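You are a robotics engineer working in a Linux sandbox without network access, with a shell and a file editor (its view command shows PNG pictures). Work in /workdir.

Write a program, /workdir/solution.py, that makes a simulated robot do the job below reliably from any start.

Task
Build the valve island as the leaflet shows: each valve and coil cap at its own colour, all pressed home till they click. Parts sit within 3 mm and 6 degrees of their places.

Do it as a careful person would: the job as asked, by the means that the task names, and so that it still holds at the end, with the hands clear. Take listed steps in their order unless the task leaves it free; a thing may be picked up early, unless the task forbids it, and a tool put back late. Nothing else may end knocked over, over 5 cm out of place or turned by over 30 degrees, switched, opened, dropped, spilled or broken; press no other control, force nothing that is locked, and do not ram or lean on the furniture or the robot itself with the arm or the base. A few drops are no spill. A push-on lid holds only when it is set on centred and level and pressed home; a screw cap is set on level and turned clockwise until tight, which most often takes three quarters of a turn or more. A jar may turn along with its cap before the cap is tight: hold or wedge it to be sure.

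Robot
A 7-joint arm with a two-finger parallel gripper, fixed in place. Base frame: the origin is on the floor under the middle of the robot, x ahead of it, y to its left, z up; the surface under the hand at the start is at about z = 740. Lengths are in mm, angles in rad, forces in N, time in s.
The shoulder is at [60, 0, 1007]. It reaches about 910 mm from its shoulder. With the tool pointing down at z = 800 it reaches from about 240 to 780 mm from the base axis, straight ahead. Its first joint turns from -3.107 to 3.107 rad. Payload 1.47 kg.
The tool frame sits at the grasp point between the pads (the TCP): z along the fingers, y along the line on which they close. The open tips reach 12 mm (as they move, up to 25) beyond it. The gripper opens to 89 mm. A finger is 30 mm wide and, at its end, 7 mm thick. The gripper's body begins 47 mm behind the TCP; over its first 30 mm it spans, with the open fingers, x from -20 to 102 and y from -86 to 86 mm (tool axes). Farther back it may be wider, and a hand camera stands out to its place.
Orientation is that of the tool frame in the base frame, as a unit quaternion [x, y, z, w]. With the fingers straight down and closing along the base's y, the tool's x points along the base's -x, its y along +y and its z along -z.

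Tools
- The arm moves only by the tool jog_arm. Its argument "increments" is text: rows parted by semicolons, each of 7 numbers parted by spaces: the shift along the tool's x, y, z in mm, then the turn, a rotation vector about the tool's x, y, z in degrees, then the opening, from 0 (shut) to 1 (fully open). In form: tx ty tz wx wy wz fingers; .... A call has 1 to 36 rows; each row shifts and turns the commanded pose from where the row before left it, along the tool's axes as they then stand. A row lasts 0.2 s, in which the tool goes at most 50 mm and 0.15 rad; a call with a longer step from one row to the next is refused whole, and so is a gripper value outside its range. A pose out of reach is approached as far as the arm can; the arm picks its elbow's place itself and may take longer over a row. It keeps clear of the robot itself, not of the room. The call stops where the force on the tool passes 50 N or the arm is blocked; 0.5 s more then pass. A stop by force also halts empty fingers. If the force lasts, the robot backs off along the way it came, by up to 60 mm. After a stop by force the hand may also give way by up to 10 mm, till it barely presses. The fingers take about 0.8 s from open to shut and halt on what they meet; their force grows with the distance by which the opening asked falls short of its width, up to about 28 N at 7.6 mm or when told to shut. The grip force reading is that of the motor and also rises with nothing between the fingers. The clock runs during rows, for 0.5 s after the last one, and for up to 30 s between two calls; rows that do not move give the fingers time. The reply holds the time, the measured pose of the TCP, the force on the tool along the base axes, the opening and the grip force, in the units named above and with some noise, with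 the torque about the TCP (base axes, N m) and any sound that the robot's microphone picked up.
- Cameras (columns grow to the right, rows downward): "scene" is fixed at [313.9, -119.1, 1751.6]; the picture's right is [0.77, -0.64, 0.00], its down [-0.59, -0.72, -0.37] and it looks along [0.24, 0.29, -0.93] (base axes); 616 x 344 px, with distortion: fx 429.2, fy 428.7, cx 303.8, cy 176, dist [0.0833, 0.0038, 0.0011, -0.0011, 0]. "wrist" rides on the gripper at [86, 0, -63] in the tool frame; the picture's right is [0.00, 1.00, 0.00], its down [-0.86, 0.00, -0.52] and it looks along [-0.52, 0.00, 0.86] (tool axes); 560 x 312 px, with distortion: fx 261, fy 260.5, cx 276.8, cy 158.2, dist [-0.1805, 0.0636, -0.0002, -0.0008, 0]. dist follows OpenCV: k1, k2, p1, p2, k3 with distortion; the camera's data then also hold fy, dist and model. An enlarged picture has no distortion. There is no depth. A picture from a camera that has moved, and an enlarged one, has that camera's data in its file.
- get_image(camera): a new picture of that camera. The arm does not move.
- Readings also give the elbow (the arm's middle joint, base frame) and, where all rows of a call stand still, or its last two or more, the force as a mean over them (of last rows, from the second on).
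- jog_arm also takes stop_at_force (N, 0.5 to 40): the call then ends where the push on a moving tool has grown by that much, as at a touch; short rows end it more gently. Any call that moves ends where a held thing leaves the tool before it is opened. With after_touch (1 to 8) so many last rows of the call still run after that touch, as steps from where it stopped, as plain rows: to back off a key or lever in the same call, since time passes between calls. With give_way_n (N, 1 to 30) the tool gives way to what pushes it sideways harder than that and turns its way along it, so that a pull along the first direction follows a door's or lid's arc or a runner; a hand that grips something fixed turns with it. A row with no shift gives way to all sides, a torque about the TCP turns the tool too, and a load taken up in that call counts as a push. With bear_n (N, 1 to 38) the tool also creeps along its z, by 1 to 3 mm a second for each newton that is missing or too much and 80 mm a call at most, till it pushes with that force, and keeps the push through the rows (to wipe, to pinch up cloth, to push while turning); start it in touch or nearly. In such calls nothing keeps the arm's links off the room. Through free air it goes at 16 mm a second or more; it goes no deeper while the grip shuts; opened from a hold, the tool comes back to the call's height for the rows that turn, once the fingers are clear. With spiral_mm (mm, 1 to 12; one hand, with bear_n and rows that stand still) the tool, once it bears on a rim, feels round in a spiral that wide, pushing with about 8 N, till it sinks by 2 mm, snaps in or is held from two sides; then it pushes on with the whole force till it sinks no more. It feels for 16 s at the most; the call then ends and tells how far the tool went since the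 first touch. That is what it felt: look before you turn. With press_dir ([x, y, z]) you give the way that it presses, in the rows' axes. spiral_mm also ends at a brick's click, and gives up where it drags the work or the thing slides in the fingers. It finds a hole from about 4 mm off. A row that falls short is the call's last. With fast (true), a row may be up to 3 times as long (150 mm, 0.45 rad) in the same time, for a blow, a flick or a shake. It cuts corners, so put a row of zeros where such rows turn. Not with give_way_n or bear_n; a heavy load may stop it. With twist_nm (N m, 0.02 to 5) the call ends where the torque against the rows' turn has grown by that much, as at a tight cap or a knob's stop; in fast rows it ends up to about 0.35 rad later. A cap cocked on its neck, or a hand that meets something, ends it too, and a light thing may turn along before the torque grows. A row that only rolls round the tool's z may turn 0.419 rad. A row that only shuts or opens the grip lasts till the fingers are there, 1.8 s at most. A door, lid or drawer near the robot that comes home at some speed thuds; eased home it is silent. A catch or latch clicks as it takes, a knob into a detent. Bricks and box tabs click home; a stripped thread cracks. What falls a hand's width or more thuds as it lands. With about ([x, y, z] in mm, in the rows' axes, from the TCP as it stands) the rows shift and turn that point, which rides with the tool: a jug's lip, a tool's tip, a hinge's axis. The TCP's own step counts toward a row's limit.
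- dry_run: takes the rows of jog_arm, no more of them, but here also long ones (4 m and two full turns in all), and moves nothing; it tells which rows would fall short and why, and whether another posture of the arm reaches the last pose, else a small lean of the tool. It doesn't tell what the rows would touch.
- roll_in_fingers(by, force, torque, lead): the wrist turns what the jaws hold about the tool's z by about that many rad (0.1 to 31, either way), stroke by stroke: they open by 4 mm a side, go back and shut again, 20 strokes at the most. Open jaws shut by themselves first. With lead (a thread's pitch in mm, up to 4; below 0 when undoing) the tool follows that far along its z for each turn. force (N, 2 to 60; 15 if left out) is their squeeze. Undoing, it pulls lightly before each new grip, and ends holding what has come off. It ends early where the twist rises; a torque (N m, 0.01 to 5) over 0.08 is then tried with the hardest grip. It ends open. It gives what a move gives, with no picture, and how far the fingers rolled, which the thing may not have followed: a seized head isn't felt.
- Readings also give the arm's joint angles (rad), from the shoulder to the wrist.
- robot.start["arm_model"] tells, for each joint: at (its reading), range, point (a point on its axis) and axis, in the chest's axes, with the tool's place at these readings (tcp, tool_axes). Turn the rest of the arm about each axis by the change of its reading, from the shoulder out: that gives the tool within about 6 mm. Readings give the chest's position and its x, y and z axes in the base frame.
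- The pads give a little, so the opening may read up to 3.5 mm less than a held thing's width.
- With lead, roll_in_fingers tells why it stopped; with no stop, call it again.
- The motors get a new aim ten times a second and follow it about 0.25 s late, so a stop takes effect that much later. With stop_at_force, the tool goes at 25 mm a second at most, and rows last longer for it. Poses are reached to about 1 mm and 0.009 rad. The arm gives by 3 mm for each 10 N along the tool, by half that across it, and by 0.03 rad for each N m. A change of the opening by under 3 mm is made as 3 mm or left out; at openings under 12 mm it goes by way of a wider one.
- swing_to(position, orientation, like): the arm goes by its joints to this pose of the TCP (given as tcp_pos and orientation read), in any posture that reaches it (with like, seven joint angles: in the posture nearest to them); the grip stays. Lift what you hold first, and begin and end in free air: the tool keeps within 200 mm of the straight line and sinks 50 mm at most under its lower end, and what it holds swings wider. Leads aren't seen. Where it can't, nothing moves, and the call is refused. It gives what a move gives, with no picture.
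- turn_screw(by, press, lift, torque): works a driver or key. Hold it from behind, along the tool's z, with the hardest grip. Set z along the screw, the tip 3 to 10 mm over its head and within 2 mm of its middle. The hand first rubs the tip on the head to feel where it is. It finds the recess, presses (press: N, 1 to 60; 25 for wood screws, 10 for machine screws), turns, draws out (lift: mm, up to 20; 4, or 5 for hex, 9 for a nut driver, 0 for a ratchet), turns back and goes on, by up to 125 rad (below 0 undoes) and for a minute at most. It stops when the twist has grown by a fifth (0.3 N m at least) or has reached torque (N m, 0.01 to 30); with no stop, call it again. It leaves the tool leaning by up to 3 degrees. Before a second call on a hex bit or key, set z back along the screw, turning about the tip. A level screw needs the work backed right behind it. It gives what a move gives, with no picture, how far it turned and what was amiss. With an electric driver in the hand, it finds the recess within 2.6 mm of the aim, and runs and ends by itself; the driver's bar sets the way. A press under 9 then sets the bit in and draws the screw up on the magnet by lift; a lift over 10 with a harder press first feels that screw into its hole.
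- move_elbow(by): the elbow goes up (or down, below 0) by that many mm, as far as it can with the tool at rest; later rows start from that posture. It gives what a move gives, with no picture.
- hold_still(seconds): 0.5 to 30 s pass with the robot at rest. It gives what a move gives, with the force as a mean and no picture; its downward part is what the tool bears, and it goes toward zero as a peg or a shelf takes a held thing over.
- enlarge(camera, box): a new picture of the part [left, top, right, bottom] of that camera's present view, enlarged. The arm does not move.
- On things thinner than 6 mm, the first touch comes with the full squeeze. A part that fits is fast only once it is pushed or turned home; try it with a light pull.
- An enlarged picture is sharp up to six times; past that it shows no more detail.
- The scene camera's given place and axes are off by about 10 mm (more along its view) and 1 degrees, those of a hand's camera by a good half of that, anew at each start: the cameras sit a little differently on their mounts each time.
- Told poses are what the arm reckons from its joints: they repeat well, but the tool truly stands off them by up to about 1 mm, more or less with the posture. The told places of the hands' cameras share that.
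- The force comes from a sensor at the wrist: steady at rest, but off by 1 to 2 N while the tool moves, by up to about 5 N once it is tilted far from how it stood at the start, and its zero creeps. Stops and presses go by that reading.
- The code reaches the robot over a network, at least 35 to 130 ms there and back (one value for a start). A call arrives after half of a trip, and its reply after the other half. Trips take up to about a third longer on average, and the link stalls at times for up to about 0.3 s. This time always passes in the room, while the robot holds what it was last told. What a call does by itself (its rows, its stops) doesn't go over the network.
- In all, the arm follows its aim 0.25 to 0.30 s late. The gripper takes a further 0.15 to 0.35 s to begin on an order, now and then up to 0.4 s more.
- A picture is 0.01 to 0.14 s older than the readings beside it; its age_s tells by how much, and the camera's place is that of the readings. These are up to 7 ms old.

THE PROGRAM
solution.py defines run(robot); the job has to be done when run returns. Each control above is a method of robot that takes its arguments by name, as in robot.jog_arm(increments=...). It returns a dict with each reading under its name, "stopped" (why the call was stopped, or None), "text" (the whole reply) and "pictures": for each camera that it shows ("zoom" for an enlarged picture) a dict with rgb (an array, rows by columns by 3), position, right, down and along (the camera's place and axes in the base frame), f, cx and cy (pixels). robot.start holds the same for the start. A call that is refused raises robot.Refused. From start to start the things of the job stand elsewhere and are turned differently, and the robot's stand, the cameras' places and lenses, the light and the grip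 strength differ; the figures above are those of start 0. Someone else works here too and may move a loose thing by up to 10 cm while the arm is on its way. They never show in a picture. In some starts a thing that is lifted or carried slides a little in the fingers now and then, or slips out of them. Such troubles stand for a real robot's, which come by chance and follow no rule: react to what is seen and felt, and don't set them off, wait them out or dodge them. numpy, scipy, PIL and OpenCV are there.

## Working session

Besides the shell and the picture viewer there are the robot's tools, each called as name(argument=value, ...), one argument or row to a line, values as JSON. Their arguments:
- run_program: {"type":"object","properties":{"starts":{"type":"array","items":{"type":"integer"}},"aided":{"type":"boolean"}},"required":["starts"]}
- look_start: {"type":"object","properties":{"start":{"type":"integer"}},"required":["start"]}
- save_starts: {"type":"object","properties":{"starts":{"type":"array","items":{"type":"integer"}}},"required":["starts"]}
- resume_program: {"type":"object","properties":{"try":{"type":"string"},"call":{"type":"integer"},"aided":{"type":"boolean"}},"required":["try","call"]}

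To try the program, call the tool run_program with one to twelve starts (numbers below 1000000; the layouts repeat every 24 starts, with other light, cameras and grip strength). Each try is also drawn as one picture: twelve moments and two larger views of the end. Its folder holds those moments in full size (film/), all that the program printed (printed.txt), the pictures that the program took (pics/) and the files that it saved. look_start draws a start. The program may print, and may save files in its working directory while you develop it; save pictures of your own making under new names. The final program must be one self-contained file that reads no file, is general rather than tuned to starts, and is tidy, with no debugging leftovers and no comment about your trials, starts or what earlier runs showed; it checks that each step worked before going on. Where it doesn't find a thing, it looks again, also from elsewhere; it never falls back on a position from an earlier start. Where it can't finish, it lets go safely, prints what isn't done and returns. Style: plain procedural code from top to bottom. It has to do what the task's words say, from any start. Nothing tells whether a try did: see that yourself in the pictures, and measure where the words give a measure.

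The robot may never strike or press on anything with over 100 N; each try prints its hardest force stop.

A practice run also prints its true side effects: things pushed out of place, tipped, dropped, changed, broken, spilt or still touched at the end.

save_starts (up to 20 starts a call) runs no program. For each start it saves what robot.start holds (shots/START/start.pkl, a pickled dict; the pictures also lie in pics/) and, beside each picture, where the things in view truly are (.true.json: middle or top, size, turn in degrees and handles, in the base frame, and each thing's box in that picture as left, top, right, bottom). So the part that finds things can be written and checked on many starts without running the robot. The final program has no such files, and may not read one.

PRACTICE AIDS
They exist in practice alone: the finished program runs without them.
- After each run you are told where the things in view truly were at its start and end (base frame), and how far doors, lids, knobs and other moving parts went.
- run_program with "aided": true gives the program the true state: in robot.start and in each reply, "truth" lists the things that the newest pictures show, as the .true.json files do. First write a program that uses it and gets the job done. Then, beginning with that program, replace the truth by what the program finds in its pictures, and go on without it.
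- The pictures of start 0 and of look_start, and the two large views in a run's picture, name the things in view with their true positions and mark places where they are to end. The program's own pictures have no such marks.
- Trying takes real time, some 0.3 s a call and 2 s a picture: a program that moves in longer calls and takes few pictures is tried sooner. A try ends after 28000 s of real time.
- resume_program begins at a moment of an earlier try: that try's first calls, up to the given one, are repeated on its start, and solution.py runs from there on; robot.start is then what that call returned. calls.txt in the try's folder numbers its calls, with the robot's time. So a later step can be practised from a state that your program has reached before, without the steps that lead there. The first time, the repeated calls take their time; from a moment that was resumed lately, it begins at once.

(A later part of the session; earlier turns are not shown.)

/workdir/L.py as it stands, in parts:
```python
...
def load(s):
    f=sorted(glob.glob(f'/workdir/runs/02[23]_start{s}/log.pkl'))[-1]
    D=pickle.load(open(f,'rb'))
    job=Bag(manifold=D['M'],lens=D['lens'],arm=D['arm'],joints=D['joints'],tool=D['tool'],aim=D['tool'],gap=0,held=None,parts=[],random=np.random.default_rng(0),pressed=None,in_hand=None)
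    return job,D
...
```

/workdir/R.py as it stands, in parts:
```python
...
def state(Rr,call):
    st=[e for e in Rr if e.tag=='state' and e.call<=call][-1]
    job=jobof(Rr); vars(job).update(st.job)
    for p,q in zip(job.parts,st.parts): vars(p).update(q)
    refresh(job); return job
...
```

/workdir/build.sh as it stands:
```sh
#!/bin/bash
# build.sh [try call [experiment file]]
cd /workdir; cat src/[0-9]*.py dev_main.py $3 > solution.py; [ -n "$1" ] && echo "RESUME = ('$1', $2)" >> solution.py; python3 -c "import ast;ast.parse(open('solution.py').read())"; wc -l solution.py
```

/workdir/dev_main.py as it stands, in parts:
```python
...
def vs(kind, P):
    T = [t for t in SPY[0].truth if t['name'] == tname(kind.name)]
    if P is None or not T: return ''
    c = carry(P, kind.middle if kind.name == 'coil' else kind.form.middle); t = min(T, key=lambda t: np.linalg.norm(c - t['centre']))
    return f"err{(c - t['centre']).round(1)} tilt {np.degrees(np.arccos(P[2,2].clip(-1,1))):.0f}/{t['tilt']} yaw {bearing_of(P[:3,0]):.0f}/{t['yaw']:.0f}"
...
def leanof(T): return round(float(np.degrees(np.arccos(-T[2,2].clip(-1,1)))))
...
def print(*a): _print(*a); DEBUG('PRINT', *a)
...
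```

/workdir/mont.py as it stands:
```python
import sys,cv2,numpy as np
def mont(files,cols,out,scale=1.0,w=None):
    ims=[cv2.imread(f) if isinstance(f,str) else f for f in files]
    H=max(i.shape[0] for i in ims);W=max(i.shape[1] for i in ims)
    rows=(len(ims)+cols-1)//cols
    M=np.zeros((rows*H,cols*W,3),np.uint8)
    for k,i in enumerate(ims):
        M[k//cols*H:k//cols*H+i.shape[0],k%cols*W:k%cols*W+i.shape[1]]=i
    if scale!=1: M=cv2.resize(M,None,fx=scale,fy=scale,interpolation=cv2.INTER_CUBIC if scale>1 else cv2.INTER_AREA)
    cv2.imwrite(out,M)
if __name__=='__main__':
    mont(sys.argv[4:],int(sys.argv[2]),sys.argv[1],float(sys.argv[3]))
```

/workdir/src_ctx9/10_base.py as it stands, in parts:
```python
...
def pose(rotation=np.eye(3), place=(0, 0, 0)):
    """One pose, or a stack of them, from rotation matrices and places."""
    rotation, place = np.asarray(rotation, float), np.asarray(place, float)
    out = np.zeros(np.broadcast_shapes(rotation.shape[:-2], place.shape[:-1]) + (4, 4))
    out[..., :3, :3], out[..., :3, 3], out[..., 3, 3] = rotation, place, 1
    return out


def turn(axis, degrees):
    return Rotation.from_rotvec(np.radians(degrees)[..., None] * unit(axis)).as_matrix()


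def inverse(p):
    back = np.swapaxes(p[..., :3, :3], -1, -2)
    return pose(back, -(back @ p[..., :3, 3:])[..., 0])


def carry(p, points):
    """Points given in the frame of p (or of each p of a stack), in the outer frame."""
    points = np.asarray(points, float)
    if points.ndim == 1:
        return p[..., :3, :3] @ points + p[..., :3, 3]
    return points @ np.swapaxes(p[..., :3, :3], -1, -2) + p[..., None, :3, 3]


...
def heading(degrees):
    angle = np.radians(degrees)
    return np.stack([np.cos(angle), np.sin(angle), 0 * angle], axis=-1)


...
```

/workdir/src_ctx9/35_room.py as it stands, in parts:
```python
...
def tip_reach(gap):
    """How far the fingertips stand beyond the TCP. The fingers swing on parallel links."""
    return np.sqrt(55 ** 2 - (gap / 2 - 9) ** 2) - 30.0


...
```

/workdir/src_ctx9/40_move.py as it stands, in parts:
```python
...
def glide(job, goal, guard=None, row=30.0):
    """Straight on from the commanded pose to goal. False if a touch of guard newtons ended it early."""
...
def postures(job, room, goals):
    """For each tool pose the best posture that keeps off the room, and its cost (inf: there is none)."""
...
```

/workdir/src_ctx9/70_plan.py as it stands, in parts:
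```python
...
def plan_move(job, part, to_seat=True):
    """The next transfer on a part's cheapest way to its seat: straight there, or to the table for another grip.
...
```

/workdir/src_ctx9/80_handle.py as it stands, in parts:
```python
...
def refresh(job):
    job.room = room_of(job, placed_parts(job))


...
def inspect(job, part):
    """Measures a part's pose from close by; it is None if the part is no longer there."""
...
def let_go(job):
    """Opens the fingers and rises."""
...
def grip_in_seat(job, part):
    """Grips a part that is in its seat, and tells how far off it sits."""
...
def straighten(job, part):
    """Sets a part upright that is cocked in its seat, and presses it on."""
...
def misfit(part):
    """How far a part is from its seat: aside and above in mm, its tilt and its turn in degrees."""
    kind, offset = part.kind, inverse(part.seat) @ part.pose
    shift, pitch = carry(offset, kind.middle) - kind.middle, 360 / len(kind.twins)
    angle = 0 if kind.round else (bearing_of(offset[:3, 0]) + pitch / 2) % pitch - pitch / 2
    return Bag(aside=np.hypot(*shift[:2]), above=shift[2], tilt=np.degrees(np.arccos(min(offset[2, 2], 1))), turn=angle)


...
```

```bash
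cd /workdir; cat yaw.py; cat plan_test.py | head -50; cat slips.py | head -40; ls runs/*/log.txt | wc -l; ls -la runs/045*/rec.pkl runs/042*/rec.pkl
```

```text
import glob,re,sys,collections
rows=collections.defaultdict(list)
for f in sorted(sum((glob.glob(f'runs/{a}*/log.txt') for a in sys.argv[1:]),[])):
    cur=None
    for l in open(f):
        m=re.match(r'\[(\d+) \d+s\] move: (.*) cost (\S+) axis .* lean (\d+)/(\S+) w(\S+) .* way (\d+)',l)
        if m:
            if cur: rows[cur['k']].append('>'.join(cur['t']))
            cur=dict(k=(m[2][:3],int(m[5])//15*15,round(float(m[6]))),t=[],n=m[2],on=False,done=False) if m[2] in('silencer','elbow') and m[7]=='0' and m[5]!='None' else None
        if not cur or cur['done']: continue
        if ' pressed:' in l: cur['on']=True
        m=re.match(r'.*misfit: (\S+) (\S+) (\S+) (\S+) (\S+)',l)
        if m and cur['on']:
            cur['t'].append(m[4] if m[5]=='True' else f'(h{m[2]} t{float(m[3]):.0f} {m[4]})'); cur['done']=m[5]=='True'
    if cur: rows[cur['k']].append('>'.join(cur['t']))
for k in sorted(rows): print(k,' '.join(x for x in rows[k] if x))
from L import *
K=make_kinds()
def seats(): return [(x,0,0) for x in STATIONS.values()]+[(x,10,28) for x in STATIONS.values()]+[(-112,0,0),(108,-17,0),(108,17,0)]+[(x,10,55) for x in STATIONS.values()]
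def setup(s):
    job,D=load(s); F=pickle.load(open(f'fits/{s}.pkl','rb'))
    job.fixtures,job.foreign=F['fixtures'],unfor(np.packbits(F['foreign'])); job.failures=[]; note_heights(job)
    job.parts=[Bag(kind=K[p.name],stops=[],pose=p.pose,seat=job.manifold@pose(place=q)) for p,q in zip(F['parts'],seats())]
    for p,f in zip(job.parts,F['parts']):
        if 'cap' in p.kind.name:
            z=Z if f.truth['tilt']==0 else (-Z if f.truth['tilt']==180 else p.pose[:3,2]); R=frame_along(z,np.cross(Z,z)+1e-6*X); p.pose=pose(R,np.array(f.truth['centre'])-R@[0,0,7])
    return job
def lean(T): return round(float(np.degrees(np.arccos(-T[2,2].clip(-1,1)))))
if __name__=='__main__':
  for s in map(int,sys.argv[1:]):
    job=setup(s); out=[]; t0=time.time(); order=[0,1,2,3,4,5,6,7,11,12,13,14,10,9,8]
    island=room_of(job,[(p.kind.solids,p.seat) for p in job.parts]); table=room_of(job,[]); todo=[]
    for i in order[1:]:
        p=job.parts[i]
        if (np.abs(carry(inverse(job.manifold), p.pose[:3, 3])[:2]) < (230, 140)).all():
            now,later=((grip_options(job,room,p.kind,p.pose).cost+p.kind.grips.hold_cost).min() for room in (table,island))
            if later>min(now+1.5,5): todo.append((i,False))
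    for i,seat in todo+[(i,True) for i in order]:
        p=job.parts[i]; txt=('' if seat else 'PARK')+p.kind.name.split()[-1][:3]+':'
        for n in range(5 if seat else 1):
            refresh(job); m=plan_move(job,p,seat)
            if m is None: txt+=f'NONE!![#{i}]'; break
            txt+=(f'{m.cost:.0f}' if n==0 else '')+f'({"xyz"[np.abs(m.grip[:3,1]).argmax()]}{lean(m.start@m.grip)}/'
            if m.target is None:
                txt+='LIFT)'; sp=free_spot(job,job.room); T=pose(frame_along(-Z,X),sp[:3,3])@inverse(m.grip); T[:2,3]=sp[:2,3]
            else:
                T=m.target; txt+=f'{lean(T@m.grip)})'
                if m.way==0: break
            down=-T[2,:3]; r=max(p.kind.rests,key=lambda r:max((inverse(t)[:3,:3]@unit(r[0]))@down for t in p.kind.twins))
            d=max((inverse(t)[:3,:3]@unit(r[0]) for t in p.kind.twins),key=lambda d:d@down)
            R=Rotation.align_vectors([-Z],[T[:3,:3]@d])[0].as_matrix()@T[:3,:3]
            p.pose=pose(R,np.r_[T[:2,3],job.manifold[2,3]-32+(p.kind.hull@d).max()]); txt+='>'+str(round(np.degrees(np.arccos(R[2,2].clip(-1,1)))))
        if seat: p.pose=p.seat
        if any(w in txt for w in ('NONE','LIFT','PARK','elb')) or txt.count('>')>1: out.append(txt)
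    print(s,' '.join(out),f'{time.time()-t0:.0f}s',flush=True)
from L import *
import os,re,json
np.set_printoptions(suppress=True, linewidth=220)
n=0
for d in sorted(glob.glob('/workdir/runs/03*_start*')+glob.glob('/workdir/runs/029_start*')):
    if not os.path.exists(d+'/log.txt'): continue
    log=open(d+'/log.txt').read().split('\n')
    moves=sum(' move: ' in l for l in log); n+=moves
    for i,l in enumerate(log):
        if 'left the tool' in l and 'reply' in l:
            mv=[x for x in log[:i] if ' move: ' in x][-1]; g=[x for x in log[:i] if ' grip: ' in x][-1]
            nx=[x for x in log[i:] if ' inspect: ' in x][:1]
            nm=[x for x in log[i:] if ' move: ' in x][:1]
            print(d[-11:],l.split(']')[0],'swing' if 'swing' in l else re.search(r'row \d+',l)[0],'|',mv.split('move: ')[1][:95],'|',re.search(r'gap \S+ for \S+',g)[0],'|',nx and re.search(r'c\d.*?\]',nx[0])[0], nm and nm[0].split(' at ')[1])
print(n)
67
-rw-r--r-- 1 agent agent  6401781 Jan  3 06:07 runs/042_start211/rec.pkl
-rw-r--r-- 1 agent agent  5086798 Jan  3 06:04 runs/042_start212/rec.pkl
-rw-r--r-- 1 agent agent  7623944 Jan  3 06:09 runs/042_start213/rec.pkl
-rw-r--r-- 1 agent agent  6776657 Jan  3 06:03 runs/042_start214/rec.pkl
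-rw-r--r-- 1 agent agent  4397250 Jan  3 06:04 runs/042_start215/rec.pkl
-rw-r--r-- 1 agent agent  5027461 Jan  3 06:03 runs/042_start231/rec.pkl
-rw-r--r-- 1 agent agent 10526034 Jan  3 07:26 runs/045_start246/rec.pkl
-rw-r--r-- 1 agent agent  4906332 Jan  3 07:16 runs/045_start247/rec.pkl
```

```bash
cd /workdir; python3 yaw.py 042; python3 yaw.py 045; grep -c "/None" runs/0{36,39,42,45}*/log.txt
```

```text
('elb', 45, 16) (h0.7 t1 0.8)>2.9 (h0.4 t0 -1.7)>-2.6
('elb', 45, 28) (h0.8 t3 -2.1)>1.3
('elb', 60, 14) (h0.6 t0 0.5)>-0.8 (h-0.3 t2 0.5)>-0.1 (h0.6 t0 -0.8)>-0.6
('sil', 30, 14) (h1.1 t1 0.7)>-0.2 (h0.4 t1 2.5)>0.8 (h0.8 t0 0.1)>-2.5
('sil', 45, 13) (h0.8 t1 6.9)>(h0.9 t1 -2.4)>-3.5 (h-0.2 t1 2.0)>-0.6 (h0.5 t1 -1.1)>-1.9 (h0.4 t1 0.1)>-1.8 (h1.0 t0 3.3)>2.1
('sil', 60, 13) (h0.7 t1 -1.0)>-5.5 (h-0.0 t0 -5.5)>(h-0.2 t0 0.0)>-0.5 (h1.0 t1 -1.1)>-3.3 (h-0.7 t1 -0.6)>-1.5
('elb', 30, 16) (h-0.0 t1 -0.0)>0.4
('elb', 30, 28) (h0.2 t2 -6.1)>(h0.2 t1 1.6)>1.0
('elb', 60, 14) (h-8.6 t96 145.8)
('sil', 45, 13) (h0.7 t0 17.0)>(h0.2 t1 -3.0)>-0.5 (h0.6 t1 -9.3)>(h1.2 t1 -4.3)>(h0.3 t1 4.9)>8.0 (h0.8 t1 -1.0)>-4.2 (h1.0 t0 -3.6)>(h0.6 t2 -1.9)>1.3
runs/036_start117/log.txt:0
runs/036_start118/log.txt:0
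runs/036_start119/log.txt:2
runs/036_start120/log.txt:0
runs/036_start123/log.txt:0
runs/036_start124/log.txt:1
runs/036_start125/log.txt:0
runs/036_start126/log.txt:3
runs/039_start121/log.txt:1
runs/039_start122/log.txt:0
runs/039_start127/log.txt:0
runs/039_start128/log.txt:0
runs/039_start129/log.txt:0
runs/039_start130/log.txt:0
runs/039_start131/log.txt:1
runs/039_start132/log.txt:2
runs/042_start211/log.txt:0
runs/042_start212/log.txt:0
runs/042_start213/log.txt:0
runs/042_start214/log.txt:0
runs/042_start215/log.txt:1
runs/042_start231/log.txt:0
runs/045_start246/log.txt:14
runs/045_start247/log.txt:0
```

```bash
cd /workdir; cat L.py; cat R.py; cat > t80.py <<'E'
from L import *
rec=pickle.load(open('runs/045_start246/rec.pkl','rb'))
print([e.call for e in rec if e.tag=='state' and e.call>750])
ims=[]
for e in rec:
    if e.tag=='inspect' and e.call in (787,863,891):
        ims.append(np.hstack([cv2.resize(cv2.imdecode(v.png,1),(420,420)) for v in e.views]))
cv2.imwrite('v/sil80.png',np.vstack(ims))
E
python3 t80.py; sed -n 1,37p src/60_search.py
```

```text
import glob,pickle,time,sys
from mont import mont
def DEBUG(*a): print(*a)
for f in sorted(glob.glob('/workdir/src/[0-9]*.py')): exec(compile(open(f).read(),f,'exec'))
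def draw_solids(im,view,placed,solids,col=(255,0,255),s=1):
    for b in solids:
        h=cv2.convexHull((((project(view,carry(placed,b.corners))+.5)*s-.5)*16).astype(np.int32))
        cv2.polylines(im,[h],True,col,1,cv2.LINE_AA,4)
    return im
def load(s):
    f=sorted(glob.glob(f'/workdir/runs/02[23]_start{s}/log.pkl'))[-1]
    D=pickle.load(open(f,'rb'))
    job=Bag(manifold=D['M'],lens=D['lens'],arm=D['arm'],joints=D['joints'],tool=D['tool'],aim=D['tool'],gap=0,held=None,parts=[],random=np.random.default_rng(0),pressed=None,in_hand=None)
    return job,D
def up(im):  # map array (x,y) -> picture
    return np.ascontiguousarray(np.swapaxes(im,0,1)[::-1])
def paint0(view, near, solids, placed):
    to_part = inverse(placed) @ view.pose
    h,w=near.shape
    u,v=np.meshgrid(np.arange(w),np.arange(h)); rays=np.stack([(u-view.centre[0])/view.f,(v-view.centre[1])/view.f,np.ones_like(u)]).reshape(3,-1).astype(np.float32)
    for b in solids:
        hgt=b.planes[:,:3]@to_part[:3,3]+b.planes[:,3]
        s=(-(b.planes[:,:3]@to_part[:3,:3])/hgt[:,None]).astype(np.float32)@rays
        e=s[hgt>0].min(0); l=s[hgt<0].max(0,initial=0)
        np.maximum(near,(e*(e>l)).reshape(h,w),out=near)
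def prep0(v):
    v.edges=edge_field(v); v.nearness=np.zeros(v.rgb.shape[:2],np.float32)
    if hasattr(v,'tool'):
        g=round(v.gap/4)*4; paint0(v,v.nearness,hand_shape(g,g).fingers,v.tool)
    return v
def draw(model, placed, v, half=None, scale=2, im=None, col=(255,0,255), gamma=0.75):
    k = seen_edges(model, placed, v)
    if im is None: im = cv2.resize((255*(v.rgb[:, :, ::-1]/255.)**gamma).astype(np.uint8), None, fx=scale, fy=scale, interpolation=cv2.INTER_CUBIC)
    e = model.edges
    a, b = [(project(v, carry(placed, e.at[k] + s * e.along[k] * e.length[k, None])) + .5) * scale - .5 for s in (-.25, .25)]
    for p, q in zip(a, b): cv2.line(im, tuple((p * 16).astype(int).tolist()), tuple((q * 16).astype(int).tolist()), col, 1, cv2.LINE_AA, 4)
    if half:
        c = (project(v, carry(placed, model.middle)) * scale).astype(int)
        im = cv2.getRectSubPix(im, (2 * half, 2 * half), (float(c[0]), float(c[1])))
    return im
import inspect as _insp
def defaults(f): return {k:float(v.default)+0.013 for k,v in _insp.signature(f).parameters.items()}
def measure(make, params, free, sets, rounds=5, stiff=(1,)*6, shift=1.0, wide=6):
    from scipy.spatial import cKDTree
    for it in range(rounds):
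        model = make(**params); d = {}
        for name in free:
            m2 = make(**{**params, name: params[name] + 1e-3})
            dist, j = cKDTree(m2.edges.at).query(model.edges.at)
            d[name] = (m2.edges.at[j] - model.edges.at) * (dist < 0.01)[:, None] / 1e-3
        nv = sum(len(s[1]) for s in sets); N = len(free) + 6 * len(sets) + 2 * nv
        H = np.diag(np.r_[np.ones(len(free)), np.tile(stiff,len(sets)), np.full(2*nv,shift)]); b = np.zeros(N); iv = 0
        for i, s in enumerate(sets):
            for v in s[1]:
                reach = wide if it < 2 else 3
                k = seen_edges(model, s[0], v); o = len(free) + 6 * len(sets) + 2 * iv; iv += 1
                if len(k)==0: continue
                m = edge_matches(model, s[0], v, k, reach)
                J = np.c_[np.stack([(m.rates[:,:3]*d[n][k]).sum(1) for n in free],1), m.rates, m.normal]
                idx = np.r_[np.arange(len(free)), len(free)+6*i+np.arange(6), o, o+1]
                w = m.merit*m.length / (1 + (m.offset / (reach / 3)) ** 2)
                H[np.ix_(idx,idx)] += J.T @ (J * w[:, None]); b[idx] += J.T @ (w * m.offset)
        x = np.linalg.solve(H, b); iv = 0
        for j, name in enumerate(free): params[name] += x[j]
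        for i, s in enumerate(sets):
            s[0] = nudged(s[0], x[len(free) + 6 * i:][:6])
            for v in s[1]:
                o = len(free) + 6 * len(sets) + 2 * iv; v.centre = v.centre + x[o:o + 2]; iv += 1
    print({k: round(float(v), 2) for k, v in params.items()})
    return make(**params)
ORDER=[f'{c} valve' for c in STATIONS]+['coil']*4+['elbow']+['silencer']*2+[f'{c} cap' for c in STATIONS]
def tname(n): return {'coil':'solenoid coil','elbow':'inlet elbow','silencer':'bronze silencer'}.get(n,n.replace(' cap',' coil cap'))
def versus(kind,P,truth):
    n=kind.name; c=carry(P,kind.middle if n=='coil' else kind.form.middle)
    T=[t for t in truth if t['name']==tname(n)]
    if not T: return Bag(e=-1,dt=0,dy=0,tilt=0,t={'tilt':-1})
    t=min(T,key=lambda t:np.linalg.norm(c-t['centre'])); tilt=np.degrees(np.arccos(P[2,2].clip(-1,1)))
    dy=(bearing_of(P[:3,0])-t['yaw']+180)%360-180
    if n.endswith('cap') or n=='silencer' or abs(P[2,0])>.9: dy=0
    return Bag(e=np.linalg.norm(c-t['centre']),dt=tilt-t['tilt'],dy=dy,tilt=tilt,t=t)

def unfor(bits):
    f=np.unpackbits(bits).reshape(1160,-1).astype(bool)
    return np.pad(f,((0,0),(0,MAP_SIZE[1]-f.shape[1])),'edge')
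from L import *
import os
_K=[]
def kinds():
    if not _K: _K.append(make_kinds())
    return _K[0]
def rundir(r): return sorted(glob.glob(f'/workdir/runs/{int(r):03d}_start*'))[0] if '_' not in str(r) else f'/workdir/runs/{r}'
def rec(r):
    Rr=pickle.load(open(rundir(r)+'/rec.pkl','rb'))
    for e in Rr:
        for v in getattr(e,'views',[]): v.rgb=np.ascontiguousarray(cv2.imdecode(v.png,1)[...,::-1])
    return Rr
def jobof(Rr,e=None):
    S=[x for x in Rr if x.tag=='survey'][0]
    job=Bag(manifold=S.manifold,fixtures=S.fixtures,foreign=unfor(S.foreign),balance=S.balance,arm=S.arm,lens=S.lens,random=np.random.default_rng(0),failures=[],held=None,gap=60)
    note_heights(job)
    job.parts=list_parts(job) if 0 else [Bag(kind=kinds()[n],pose=p,home=False,stops=[],seat=job.manifold@pose(place=q)) for (n,p),q in zip((e or S).parts,SEATS)]
    return job
SEATS=[(x,0,0) for x in STATIONS.values()]+[(x,10,28) for x in STATIONS.values()]+[(x,10,55) for x in STATIONS.values()]+[(108,17,0),(108,-17,0),(-112,0,0)]
def ready(job,e):
    part=job.parts[e.index]
    for v in e.views: imagine(job,develop(job,v),placed_parts(job,without=part))
    return part
def show(Rr,calls,out='v/a.png',cols=4,scale=1.0,lines=True):
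    ims=[]
    for e in Rr:
        if e.call in calls and hasattr(e,'views'):
            job=jobof(Rr,e); part=ready(job,e)
            for v in e.views:
                im=draw(part.kind.form,e.pose,v,scale=1.4) if lines else cv2.resize((255*(v.rgb[:,:,::-1]/255.)**.75).astype(np.uint8),None,fx=1.4,fy=1.4)
                w=im.shape[1]; h=im.shape[0]; im=np.ascontiguousarray(im[:,(w-int(h*1.15))//2:(w+int(h*1.15))//2]); cv2.putText(im,f'{e.call} {e.tag}',(4,16),0,.55,(255,255,255)); ims.append(im)
    mont(ims,cols,out,scale)
def state(Rr,call):
    st=[e for e in Rr if e.tag=='state' and e.call<=call][-1]
    job=jobof(Rr); vars(job).update(st.job)
    for p,q in zip(job.parts,st.parts): vars(p).update(q)
    refresh(job); return job
if __name__=='__main__':
    show(rec(sys.argv[1]),[int(c) for c in sys.argv[2:] if c!='n'],lines='n' not in sys.argv)
[778, 810, 828, 847, 856, 885, 903, 920, 939, 946, 966, 1039, 1069, 1093, 1113, 1131, 1153, 1175, 1196, 1216, 1236, 1256, 1276, 1296, 1317, 1338, 1358, 1378, 1407, 1426, 1448, 1456, 1462, 1468, 1474]


# ---------------------------------------------------------------- finding the parts

DIRECTIONS = unit(np.random.default_rng(0).normal(size=(300, 3)))
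CUBE_TURNS = Rotation.create_group("O").as_matrix()
ROUND = 12


def outer_corners(solids):
    hull = ConvexHull(np.concatenate([body.corners for body in solids]))
    return hull.points[hull.vertices]


def make_kind(name, solids, core, lookalikes, closing_axes, rests,
              twins=1, lead=9, latches=True, rocks=False, spins=False):
    """A kind of part.

    Its core is the solid that catches the eye; turned by a lookalike, it looks much the same. It can be turned
    into so many twins without a change, and it enters its seat at the height of its lead. A rest is the direction
    that points down when it lies on the table, the risk that it topples, and directions from which it falls so.
    It may latch with a click, rock when it lies on its side, and spin in its hole.
    """
    form = shape(solids, 1.0)
    rough = shape(solids, form.radius / 13)
    faces, middle = rough.faces, (solids[core].corners.min(0) + solids[core].corners.max(0)) / 2
    shown = [faces.area * np.maximum(0, faces.normal @ d) * ~hidden(solids, faces.at, 1e4 * d) for d in DIRECTIONS]
    kind = Bag(name=name, solids=solids, form=form, rough=rough, shown=np.array(shown, np.float32), middle=middle,
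               core=solids[core], hull=outer_corners(solids), bulk=outer_corners([s for s in solids if not s.thin]),
               materials=np.array([MATERIALS.index(body.material) for body in solids])[faces.solid],
               lookalikes=pose(lookalikes, middle - lookalikes @ middle), rests=rests, lead=lead,
               latches=latches, rocks=rocks, spins=spins,
               twins=pose(turn(Z, np.arange(twins) * 360 / twins)), round=twins == ROUND)
    kind.grips = make_grips(kind, closing_axes)
    return kind
```

View /workdir/v/sil80.png

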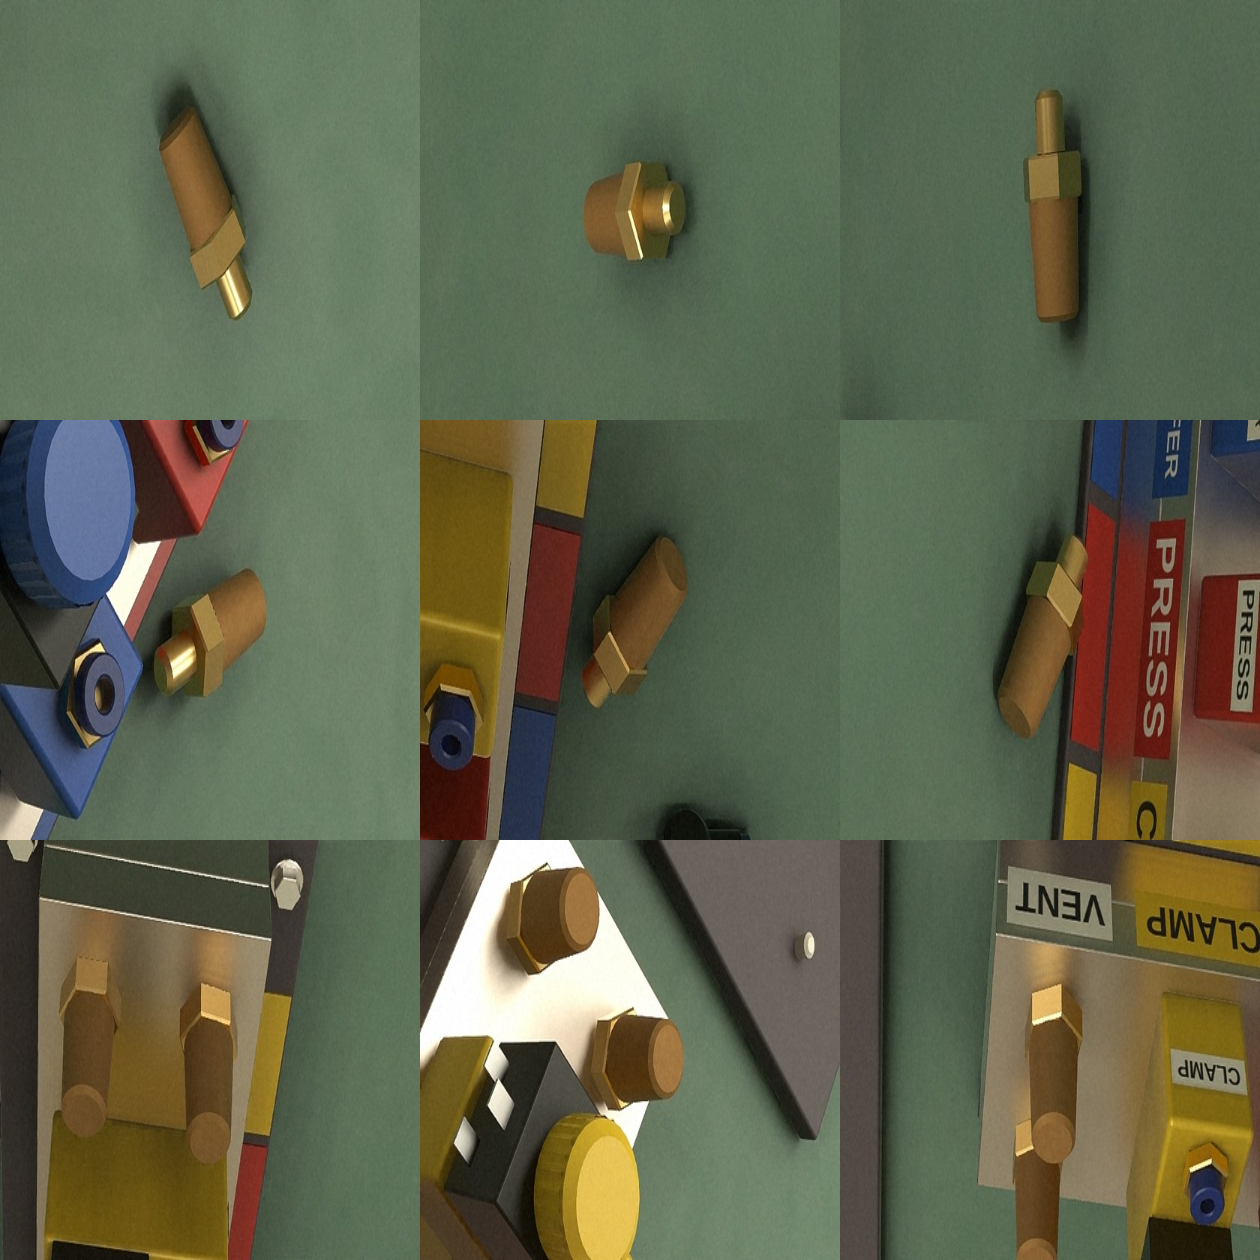

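```bash
cd /workdir; cat > e4.py <<'E'

def experiment(job):
    part = job.parts[13]; kind = part.kind; g = kind.grips
    corner = (np.abs(np.abs(g.tool[:, :3, 1] @ heading(30)) - 1) < 1e-3) & (g.width > 17)
    g.hold_cost = np.where(corner, 0, np.inf) + 0.3 * np.abs(g.tool[:, 2, 3] - tip_reach(15) - 2) + 0.1 * np.linalg.norm(g.tool[:, :2, 3], axis=1)
    def look(tag):
        inspect(job, part); off = misfit(part); print(tag, round(off.turn, 1), round(off.above, 1), vs(kind, part.pose)); return off
    look('start')
    for goal in (0, 9, 0, -12, 0, 5, 0):
        axis, back = part.pose[:3, 3], turn(Z, goal - grip_in_seat(job, part).turn)
        print('gap', job.gap, 'tool in part', inverse(job.in_hand)[:3, 3].round(1), 'lean', leanof(job.tool))
        glide(job, pose(back, axis - back @ axis) @ job.aim)
        let_go(job)
        look(f'goal {goal}')
    straighten(job, part)
    print('clicked', part.clicked)
    look('pressed')
E
./build.sh 045_start246 885 e4.py
```

```text
2076 solution.py
```

resume_program(
  try="045_start246",
  call=885,
  aided=true,
)

```text
start 246: the program ran to its end; ended at 1772 s after 166 calls; force stops 0; side effects: none; picture: runs/046_start246/film.png
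truly, at the start (base frame, mm): solenoid coil middle [423.0, -520.0, 762.0], turned -135.0 degrees; solenoid coil middle [340.0, -589.0, 762.0], turned -132.0 degrees; solenoid coil middle [563.0, -485.0, 753.0], turned -39.0 degrees; solenoid coil middle [416.0, -615.0, 762.0], turned -135.0 degrees; green valve middle [682.0, 18.0, 752.0], turned 147.0 degrees; green coil cap middle [424.0, -431.0, 750.0], turned -16.0 degrees; blue valve middle [600.0, -149.0, 761.0], turned -136.0 degrees; blue coil cap middle [371.0, -506.0, 756.0], turned 166.0 degrees; red valve middle [801.0, -135.0, 752.0], turned 100.0 degrees; red coil cap middle [318.0, -537.0, 756.0], turned -135.0 degrees; yellow valve middle [639.0, -211.0, 785.0], turned 22.0 degrees; yellow coil cap middle [350.0, -182.0, 747.0], turned 109.0 degrees; bronze silencer middle [471.0, -325.0, 747.0], turned -74.0 degrees; bronze silencer middle [358.0, -674.0, 747.0], turned 115.0 degrees; inlet elbow middle [493.0, -251.0, 749.0], turned 0.0 degrees; valve board middle [681.0, -149.0, 750.0], turned -140.0 degrees
truly, at the end (base frame, mm): solenoid coil middle [558.0, -343.0, 813.0], turned -135.0 degrees; solenoid coil middle [590.0, -311.0, 813.0], turned -135.0 degrees; solenoid coil middle [528.0, -373.0, 813.0], turned -135.0 degrees; solenoid coil middle [496.0, -405.0, 813.0], turned -135.0 degrees; green valve middle [583.0, -304.0, 799.0], turned -135.0 degrees; green coil cap middle [590.0, -311.0, 834.0], turned -144.0 degrees; blue valve middle [551.0, -335.0, 799.0], turned -135.0 degrees; blue coil cap middle [558.0, -342.0, 834.0], turned 143.0 degrees; red valve middle [520.0, -366.0, 799.0], turned -135.0 degrees; red coil cap middle [527.0, -373.0, 834.0], turned -11.0 degrees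; yellow valve middle [489.0, -398.0, 799.0], turned -135.0 degrees; yellow coil cap middle [497.0, -405.0, 834.0], turned 94.0 degrees; bronze silencer middle [448.0, -415.0, 780.0], turned 105.0 degrees; bronze silencer middle [472.0, -439.0, 780.0], turned 105.0 degrees; inlet elbow middle [493.0, -251.0, 749.0], turned 0.0 degrees; coil board middle [376.0, -525.0, 750.0], turned -135.0 degrees
start -7.9 0.5 err[ 0.2 -0.3  1.6] tilt 2/0 yaw -143/97
gap 14.8 tool in part [  6.6 -11.4  26.1] lean 2
goal 0 -1.4 0.9 err[ 0.8 -0.3  1.9] tilt 1/0 yaw -76/105
gap 14.8 tool in part [ 4.2 -7.3 26.3] lean 1
goal 9 5.4 0.9 err[-0.  -0.4  2. ] tilt 2/0 yaw -130/112
gap 14.8 tool in part [ 2.  -3.5 26.1] lean 2
goal 0 0.2 0.7 err[ 0.8 -0.7  1.8] tilt 1/0 yaw -75/105
gap 14.8 tool in part [ 4.2 -7.2 26.2] lean 1
goal -12 -14.4 1.0 err[-0.1 -0.8  2. ] tilt 1/0 yaw -89/93
gap 14.8 tool in part [  6.2 -10.8  26.3] lean 1
goal 0 -5.4 0.9 err[-0.  -0.6  1.9] tilt 0/0 yaw -140/106
gap 14.8 tool in part [ 5.1 -8.9 25.9] lean 0
goal 5 2.6 0.6 err[ 0.1 -0.3  1.7] tilt 1/0 yaw -132/110
gap 15.1 tool in part [ 2.8 -4.8 25.5] lean 1
goal 0 -4.5 0.8 err[ 0.  -0.8  1.8] tilt 2/0 yaw -80/103
clicked True
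pressed -2.2 -0.7 err[ 0.3 -0.4  1.4] tilt 1/0 yaw -77/105
```

```bash
cd /workdir; cat > t81.py <<'E'
from R import *
import L
np.set_printoptions(suppress=True, linewidth=200, precision=2)
Rr=pickle.load(open('runs/045_start246/rec.pkl','rb'))
job=state(Rr,1216); part=job.parts[14]
part.pose=[e for e in Rr if e.tag=='inspect' and e.call==1222][0].pose; refresh(job)
old=L.way_out
def wo(job,tool,points):
    r=old(job,tool,points)
    low,c=postures(job,job.room,tool[None])
    print('  way',carry(inverse(job.manifold),tool[:3,3]).round(), 'z',(job.manifold[:3,:3].T@tool[:3,2]),'x',(job.manifold[:3,:3].T@tool[:3,0]),bool(r),c)
    return r
L.way_out=wo
m=plan_move(job,part); print(m and (m.cost,m.way,m.target is None))
print(len(job.failures), len(part.stops))
E
python3 t81.py 2>&1 | tail -70
cat > e5.py <<'E'

def experiment(job):
    part = job.parts[14]; kind = part.kind; g = kind.grips
    g.hold_cost = g.hold_cost + np.where(g.width > 28, 0, np.inf)
    def look(tag):
        inspect(job, part); off = misfit(part); print(tag, round(off.turn, 1), round(off.above, 1), vs(kind, part.pose)); return off
    look('start')
    for goal in (0, 9, 0, -12, 0, 5):
        axis, back = part.pose[:3, 3], turn(Z, goal - grip_in_seat(job, part).turn)
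        print('gap', job.gap, 'tool in part', inverse(job.in_hand)[:3, 3].round(1), 'lean', leanof(job.tool))
        glide(job, pose(back, axis - back @ axis) @ job.aim)
        let_go(job)
        look(f'goal {goal}')
    straighten(job, part)
    print('clicked', part.clicked)
    look('pressed')
E
./build.sh 045_start246 1407 e5.py
```

```text
  way [ -26. -179.   -5.] z [ 0.54  0.54 -0.64] x [0.45 0.45 0.77] True [0.18]
  way [-135.   -4.   30.] z [ 0.7  -0.07 -0.71] x [-0.7   0.09 -0.71] False [inf]
  way [  -9. -164.   -4.] z [-0.04  0.17 -0.99] x [-0.72  0.68  0.14] True [0.01]
(np.float64(1.9857117562808977), np.int64(0), True)
6 3
2075 solution.py
```

resume_program(
  try="045_start246",
  call=1407,
  aided=true,
)

```text
start 246: the program ran to its end; ended at 2515 s after 8 calls; force stops 0; side effects: none; picture: runs/047_start246/film.png
truly, at the start (base frame, mm): solenoid coil middle [423.0, -520.0, 762.0], turned -135.0 degrees; solenoid coil middle [340.0, -589.0, 762.0], turned -132.0 degrees; solenoid coil middle [563.0, -485.0, 753.0], turned -39.0 degrees; solenoid coil middle [416.0, -615.0, 762.0], turned -135.0 degrees; green valve middle [682.0, 18.0, 752.0], turned 147.0 degrees; green coil cap middle [424.0, -431.0, 750.0], turned -16.0 degrees; blue valve middle [600.0, -149.0, 761.0], turned -136.0 degrees; blue coil cap middle [371.0, -506.0, 756.0], turned 166.0 degrees; red valve middle [801.0, -135.0, 752.0], turned 100.0 degrees; red coil cap middle [318.0, -537.0, 756.0], turned -135.0 degrees; yellow valve middle [639.0, -211.0, 785.0], turned 22.0 degrees; yellow coil cap middle [350.0, -182.0, 747.0], turned 109.0 degrees; bronze silencer middle [471.0, -325.0, 747.0], turned -74.0 degrees; bronze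 silencer middle [358.0, -674.0, 747.0], turned 115.0 degrees; inlet elbow middle [493.0, -251.0, 749.0], turned 0.0 degrees; valve board middle [681.0, -149.0, 750.0], turned -140.0 degrees
truly, at the end (base frame, mm): solenoid coil middle [558.0, -343.0, 813.0], turned -135.0 degrees; solenoid coil middle [590.0, -311.0, 813.0], turned -135.0 degrees; solenoid coil middle [528.0, -373.0, 813.0], turned -135.0 degrees; solenoid coil middle [496.0, -405.0, 813.0], turned -135.0 degrees; green valve middle [583.0, -304.0, 799.0], turned -135.0 degrees; green coil cap middle [590.0, -311.0, 834.0], turned -144.0 degrees; blue valve middle [551.0, -335.0, 799.0], turned -135.0 degrees; blue coil cap middle [558.0, -342.0, 834.0], turned 143.0 degrees; red valve middle [520.0, -366.0, 799.0], turned -135.0 degrees; red coil cap middle [527.0, -373.0, 834.0], turned -11.0 degrees; yellow valve middle [489.0, -398.0, 799.0], turned -135.0 degrees; yellow coil cap middle [497.0, -405.0, 834.0], turned 94.0 degrees; bronze silencer middle [448.0, -415.0, 780.0], turned 114.0 degrees; bronze silencer middle [472.0, -439.0, 780.0], turned 105.0 degrees; inlet elbow middle [397.0, -163.0, 751.0], turned 10.0 degrees; valve board middle [682.0, -149.0, 750.0], turned -140.0 degrees
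Traceback (most recent call last):
  File "solution.py", line 2054, in run
    job = restore(robot); globals().get('experiment', assemble)(job)
                          ~~~~~~~~~~~~~~~~~~~~~~~~~~~~~~~~~~~~~^^^^^
  File "solution.py", line 2065, in experiment
    look('start')
    ~~~~^^^^^^^^^
  File "solution.py", line 2064, in look
    inspect(job, part); off = misfit(part); print(tag, round(off.turn, 1), round(off.above, 1), vs(kind, part.pose)); return off
                              ~~~~~~^^^^^^
  File "solution.py", line 1781, in misfit
    kind, offset = part.kind, inverse(part.seat) @ part.pose
                              ~~~~~~~~~~~~~~~~~~~^~~~~~~~~~~
ValueError: matmul: Input operand 1 does not have enough dimensions (has 0, gufunc core with signature (n?,k),(k,m?)->(n?,m?) requires 1)
```

```bash
cd /workdir; cat > slips3.py <<'E'
import glob,re,collections
T=collections.defaultdict(lambda:[0,0,0,0]); ex=[]
for f in sorted(glob.glob('runs/03*_start*/log.txt')+glob.glob('runs/04*_start*/log.txt')):
    k=None
    for l in open(f):
        m=re.match(r'\[(\d+) \d+s\] move: (.*) cost (\S+) axis \[(.*?)\] lean (\d+)/(\S+) w(\S+) .* way (\d+)',l)
        if m:
            ax=[abs(float(x)) for x in m[4].split()]; n=m[2].split()[-1]
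            k=(n,'z' if ax[2]>.9 else 'r' if n in('cap','silencer') else 'xy'[ax[1]>ax[0]],round(float(m[7])/3)*3); mv=l
        if k and ' grip: ' in l and mv: T[k][0]+=1; last=mv; mv=None
        if k and 'left the tool' in l and 'reply' in l:
            T[k][2 if 'swing' in l else 1]+=1
            if 'swing' in l: ex.append(f[5:18]+' '+last.strip()[:120])
        if k and 'PRINT' in l and ('shifted' in l or 'slid' in l): T[k][3]+=1
for k in sorted(T): print(k,T[k])
print('\n'.join(ex))
E
python3 slips3.py; grep -n "elbow\|pressed" runs/045_start247/log.txt | tail -12 | cut -c1-150; python3 - <<'E'
import pickle
from types import SimpleNamespace
print([e.call for e in pickle.load(open('/workdir/runs/045_start247/rec.pkl','rb')) if e.tag=='state'][-16:])
E
```

```text
('cap', 'r', 18) [193, 0, 1, 0]
('cap', 'z', 15) [1, 0, 0, 0]
('coil', 'x', 24) [157, 8, 1, 0]
('coil', 'y', 27) [35, 1, 0, 0]
('coil', 'z', 27) [14, 1, 0, 0]
('elbow', 'x', 15) [44, 2, 0, 0]
('elbow', 'x', 18) [8, 1, 0, 0]
('elbow', 'y', 21) [12, 0, 0, 0]
('elbow', 'y', 27) [28, 0, 0, 0]
('elbow', 'y', 30) [1, 0, 0, 0]
('elbow', 'z', 12) [4, 0, 0, 0]
('elbow', 'z', 36) [61, 3, 2, 0]
('silencer', 'r', 12) [100, 5, 4, 3]
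('silencer', 'r', 15) [43, 4, 1, 0]
('silencer', 'z', 36) [28, 0, 0, 0]
('valve', 'x', 24) [3, 0, 0, 0]
('valve', 'y', 54) [234, 9, 1, 5]
('valve', 'z', 27) [28, 1, 0, 0]
031_start30/l [77 357s] move: green cap cost 7.6 axis [1. 0. 0.] lean 1/30 w19.0 open 26.0 way 2 at [132. -23. -25.]
033_start50/l [250 372s] move: yellow valve cost 3.1 axis [0. 1. 0.] lean 30/60 w53.7 open 62.0 way 0 at [ -15. -170.  -21.]
033_start65/l [581 767s] move: silencer cost 5.8 axis [1. 0. 0.] lean 49/45 w13.4 open 22.0 way 0 at [  20. -207.  -24.]
033_start68/l [1321 1397s] move: elbow cost 16.4 axis [ 0. -0.  1.] lean 16/69 w37.0 open 46.0 way 32 at [-130. -195.  -22.]
036_start125/ [679 932s] move: silencer cost 9.5 axis [ 1.  0. -0.] lean 3/4 w15.0 open 22.0 way 11 at [114. -76. -24.]
036_start126/ [906 2445s] move: silencer cost 5.8 axis [1. 0. 0.] lean 49/45 w13.4 open 22.0 way 0 at [ 109. -214.  -24.]
039_start121/ [766 927s] move: silencer cost 5.9 axis [ 1. -0.  0.] lean 49/45 w13.4 open 22.0 way 0 at [ 329. -100.  -24.]
039_start130/ [398 545s] move: coil cost 1.0 axis [ 1. -0. -0.] lean 1/0 w24.0 open 32.0 way 0 at [272.  40. -23.]
042_start211/ [719 895s] move: silencer cost 5.8 axis [ 1. -0.  0.] lean 50/45 w13.4 open 22.0 way 0 at [ 257. -141.  -24.]
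045_start246/ [952 1072s] move: elbow cost 8.8 axis [ 0.  0. -1.] lean 6/7 w37.0 open 46.0 way 33 at [-50. -96. -22.]
300:[758 810s] pressed: [ 0.5 -0.7  0.9] F[-0.1, 1.7, 9.0] gap 12.4 
319:[814 860s] inspect: elbow n3 c0.91 e0.56 
321:[814 867s] move: elbow cost 9.2 axis [-1.  0. -0.] lean 60/4 w17.0 open 26.0 way 30 at [-342.   82.   -4.]
322:[818 873s] glance: elbow n1 c0.94 e0.50  near 0.50 far 0.59 moved [-0.1  0.1 -0.1 -0.   0.   0. ]
324:[826 883s] glance: elbow n1 c0.93 e0.69  near 0.56 far 0.69 moved [-1.5  0.   0.3 -0.   3.7  0. ] FAR
327:[836 892s] inspect: elbow n3 c0.85 e0.50 
329:[836 892s] move: elbow cost 3.5 axis [-1.  0.  0.] lean 61/30 w16.1 open 24.0 way 0 at [ -20. -169.  -23.]
330:[840 896s] glance: elbow n1 c0.91 e0.49  near 0.49 far 0.52 moved [-0.1 -0.2 -0.1 -0.1 -0.  -0.1]
332:[851 908s] glance: elbow n1 c0.69 e0.58  near 0.58 far 0.59 moved [-0.1 -0.1 -0.1 -0.1  0.  -0. ]
339:[857 913s] pressed: [-0.  -0.7  0.3] F[-2.7, -0.5, 6.2] gap 16.1 
340:[866 921s] inspect: elbow n3 c0.88 e0.56 
352:[887 939s] inspect: elbow n3 c0.87 e0.62 
[677, 683, 709, 726, 732, 761, 779, 797, 804, 830, 860, 879, 887, 894, 902, 910]
```

```bash
cd /workdir; ls runs/044_start247/pics/*.png | sed 's/.*\///; s/_.*//' | sort -n | tr '\n' ' ' | cut -c1-4000 | tr ' ' '\n' | awk '$1>790 && $1<1300' | tr '\n' ' '; echo; awk '$1>770 && $1<1180 && $4=="enlarge" {printf "%s ", $1}' runs/044_start247/calls.txt; cat mont.py
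```

```text
796 798 801 808 819 821 823 826 827 828 829 831 832 833 834 836 837 838 839 841 842 843 844 846 847 848 849 851 852 853 854 856 857 858 859 861 862 863 864 866 868 871 875 888 890 893 897 905 912 914 916 920 932 934 937 941 954 956 959 963 975 977 980 985 997 999 1002 1006 1018 1020 1024 1028 1040 1042 1045 1051 1060 1062 1064 1068 1069 1070 1071 1073 1074 1075 1076 1078 1079 1080 1081 1083 1084 1085 1086 1088 1089 1090 1091 1093 1094 1095 1096 1098 1099 1100 1101 1103 1104 1105 1106 1108 1110 1113 1117 1126 1132 1134 1137 1144 1155 1157 1159 1163 1164 1165 1166 1168 1169 1170 1171 1173 1174 1175 1176 1178 1179 1180 1181 1183 1184 1185 1186 1188 1189 1190 1191 1193 1194 1195 1196 1198 1199 1200 1201 1203 1205 1207 1211 1221 1227 1229 1231 1236 1246 1248 1251 1254 1255 1256 1257 1259 1260 1261 1262 1264 1265 1266 1267 1269 1270 1271 1272 1274 1275 1276 1277 1279 1280 1281 1282 1284 1285 1286 1287 1289 1290 1291 1292 1295 1297 
771 772 774 775 776 777 779 780 781 782 784 785 786 787 789 790 791 792 794 795 796 797 799 800 801 802 804 805 806 807 809 811 814 818 830 832 835 839 847 853 855 857 861 873 875 878 882 894 896 899 903 915 917 920 924 936 938 941 945 957 959 962 966 978 980 983 989 998 1000 1002 1005 1006 1007 1008 1010 1011 1012 1013 1015 1016 1017 1018 1020 1021 1022 1023 1025 1026 1027 1028 1030 1031 1032 1033 1035 1036 1037 1038 1040 1041 1042 1043 1045 1047 1050 1054 1063 1069 1071 1074 1080 1091 1093 1095 1099 1100 1101 1102 1104 1105 1106 1107 1109 1110 1111 1112 1114 1115 1116 1117 1119 1120 1121 1122 1124 1125 1126 1127 1129 1130 1131 1132 1134 1135 1136 1137 1139 1141 1143 1147 1156 1162 1164 1166 1171 import sys,cv2,numpy as np
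def mont(files,cols,out,scale=1.0,w=None):
    ims=[cv2.imread(f) if isinstance(f,str) else f for f in files]
    H=max(i.shape[0] for i in ims);W=max(i.shape[1] for i in ims)
    rows=(len(ims)+cols-1)//cols
    M=np.zeros((rows*H,cols*W,3),np.uint8)
    for k,i in enumerate(ims):
        M[k//cols*H:k//cols*H+i.shape[0],k%cols*W:k%cols*W+i.shape[1]]=i
    if scale!=1: M=cv2.resize(M,None,fx=scale,fy=scale,interpolation=cv2.INTER_CUBIC if scale>1 else cv2.INTER_AREA)
    cv2.imwrite(out,M)
if __name__=='__main__':
    mont(sys.argv[4:],int(sys.argv[2]),sys.argv[1],float(sys.argv[3]))
```

```bash
cd /workdir/runs/044_start247/pics; python3 ../../../mont.py /workdir/v/a.png 2 1 808_zoom.png 1051_zoom.png 1144_zoom.png 1236_zoom.png 1126_zoom.png 1221_zoom.png; python3 - <<'E'
import json
for n in (808,1051,1144,1236,1126,1221):
    d=json.load(open(f'{n}_zoom.json')); print(n,{k:([round(x,2) for x in v] if isinstance(v,list) else v) for k,v in d.items() if k in('position','right','along')})
E
```

```text
808 {'position': [410.0, 156.2, 899.3], 'right': [1.0, -0.03, -0.03], 'along': [-0.01, 0.49, -0.87]}
1051 {'position': [375.2, 212.1, 892.9], 'right': [-0.73, -0.68, -0.0], 'along': [0.37, -0.39, -0.84]}
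1144 {'position': [401.2, 151.9, 898.5], 'right': [1.0, 0.01, 0.1], 'along': [0.08, 0.48, -0.87]}
1236 {'position': [412.2, 208.4, 897.8], 'right': [-1.0, -0.0, 0.1], 'along': [-0.09, -0.48, -0.87]}
1126 {'position': [501.2, 183.7, 833.3], 'right': [0.01, -0.99, 0.12], 'along': [-0.68, -0.1, -0.73]}
1221 {'position': [405.5, 85.2, 844.1], 'right': [-1.0, -0.01, 0.05], 'along': [-0.05, 0.59, -0.81]}
```

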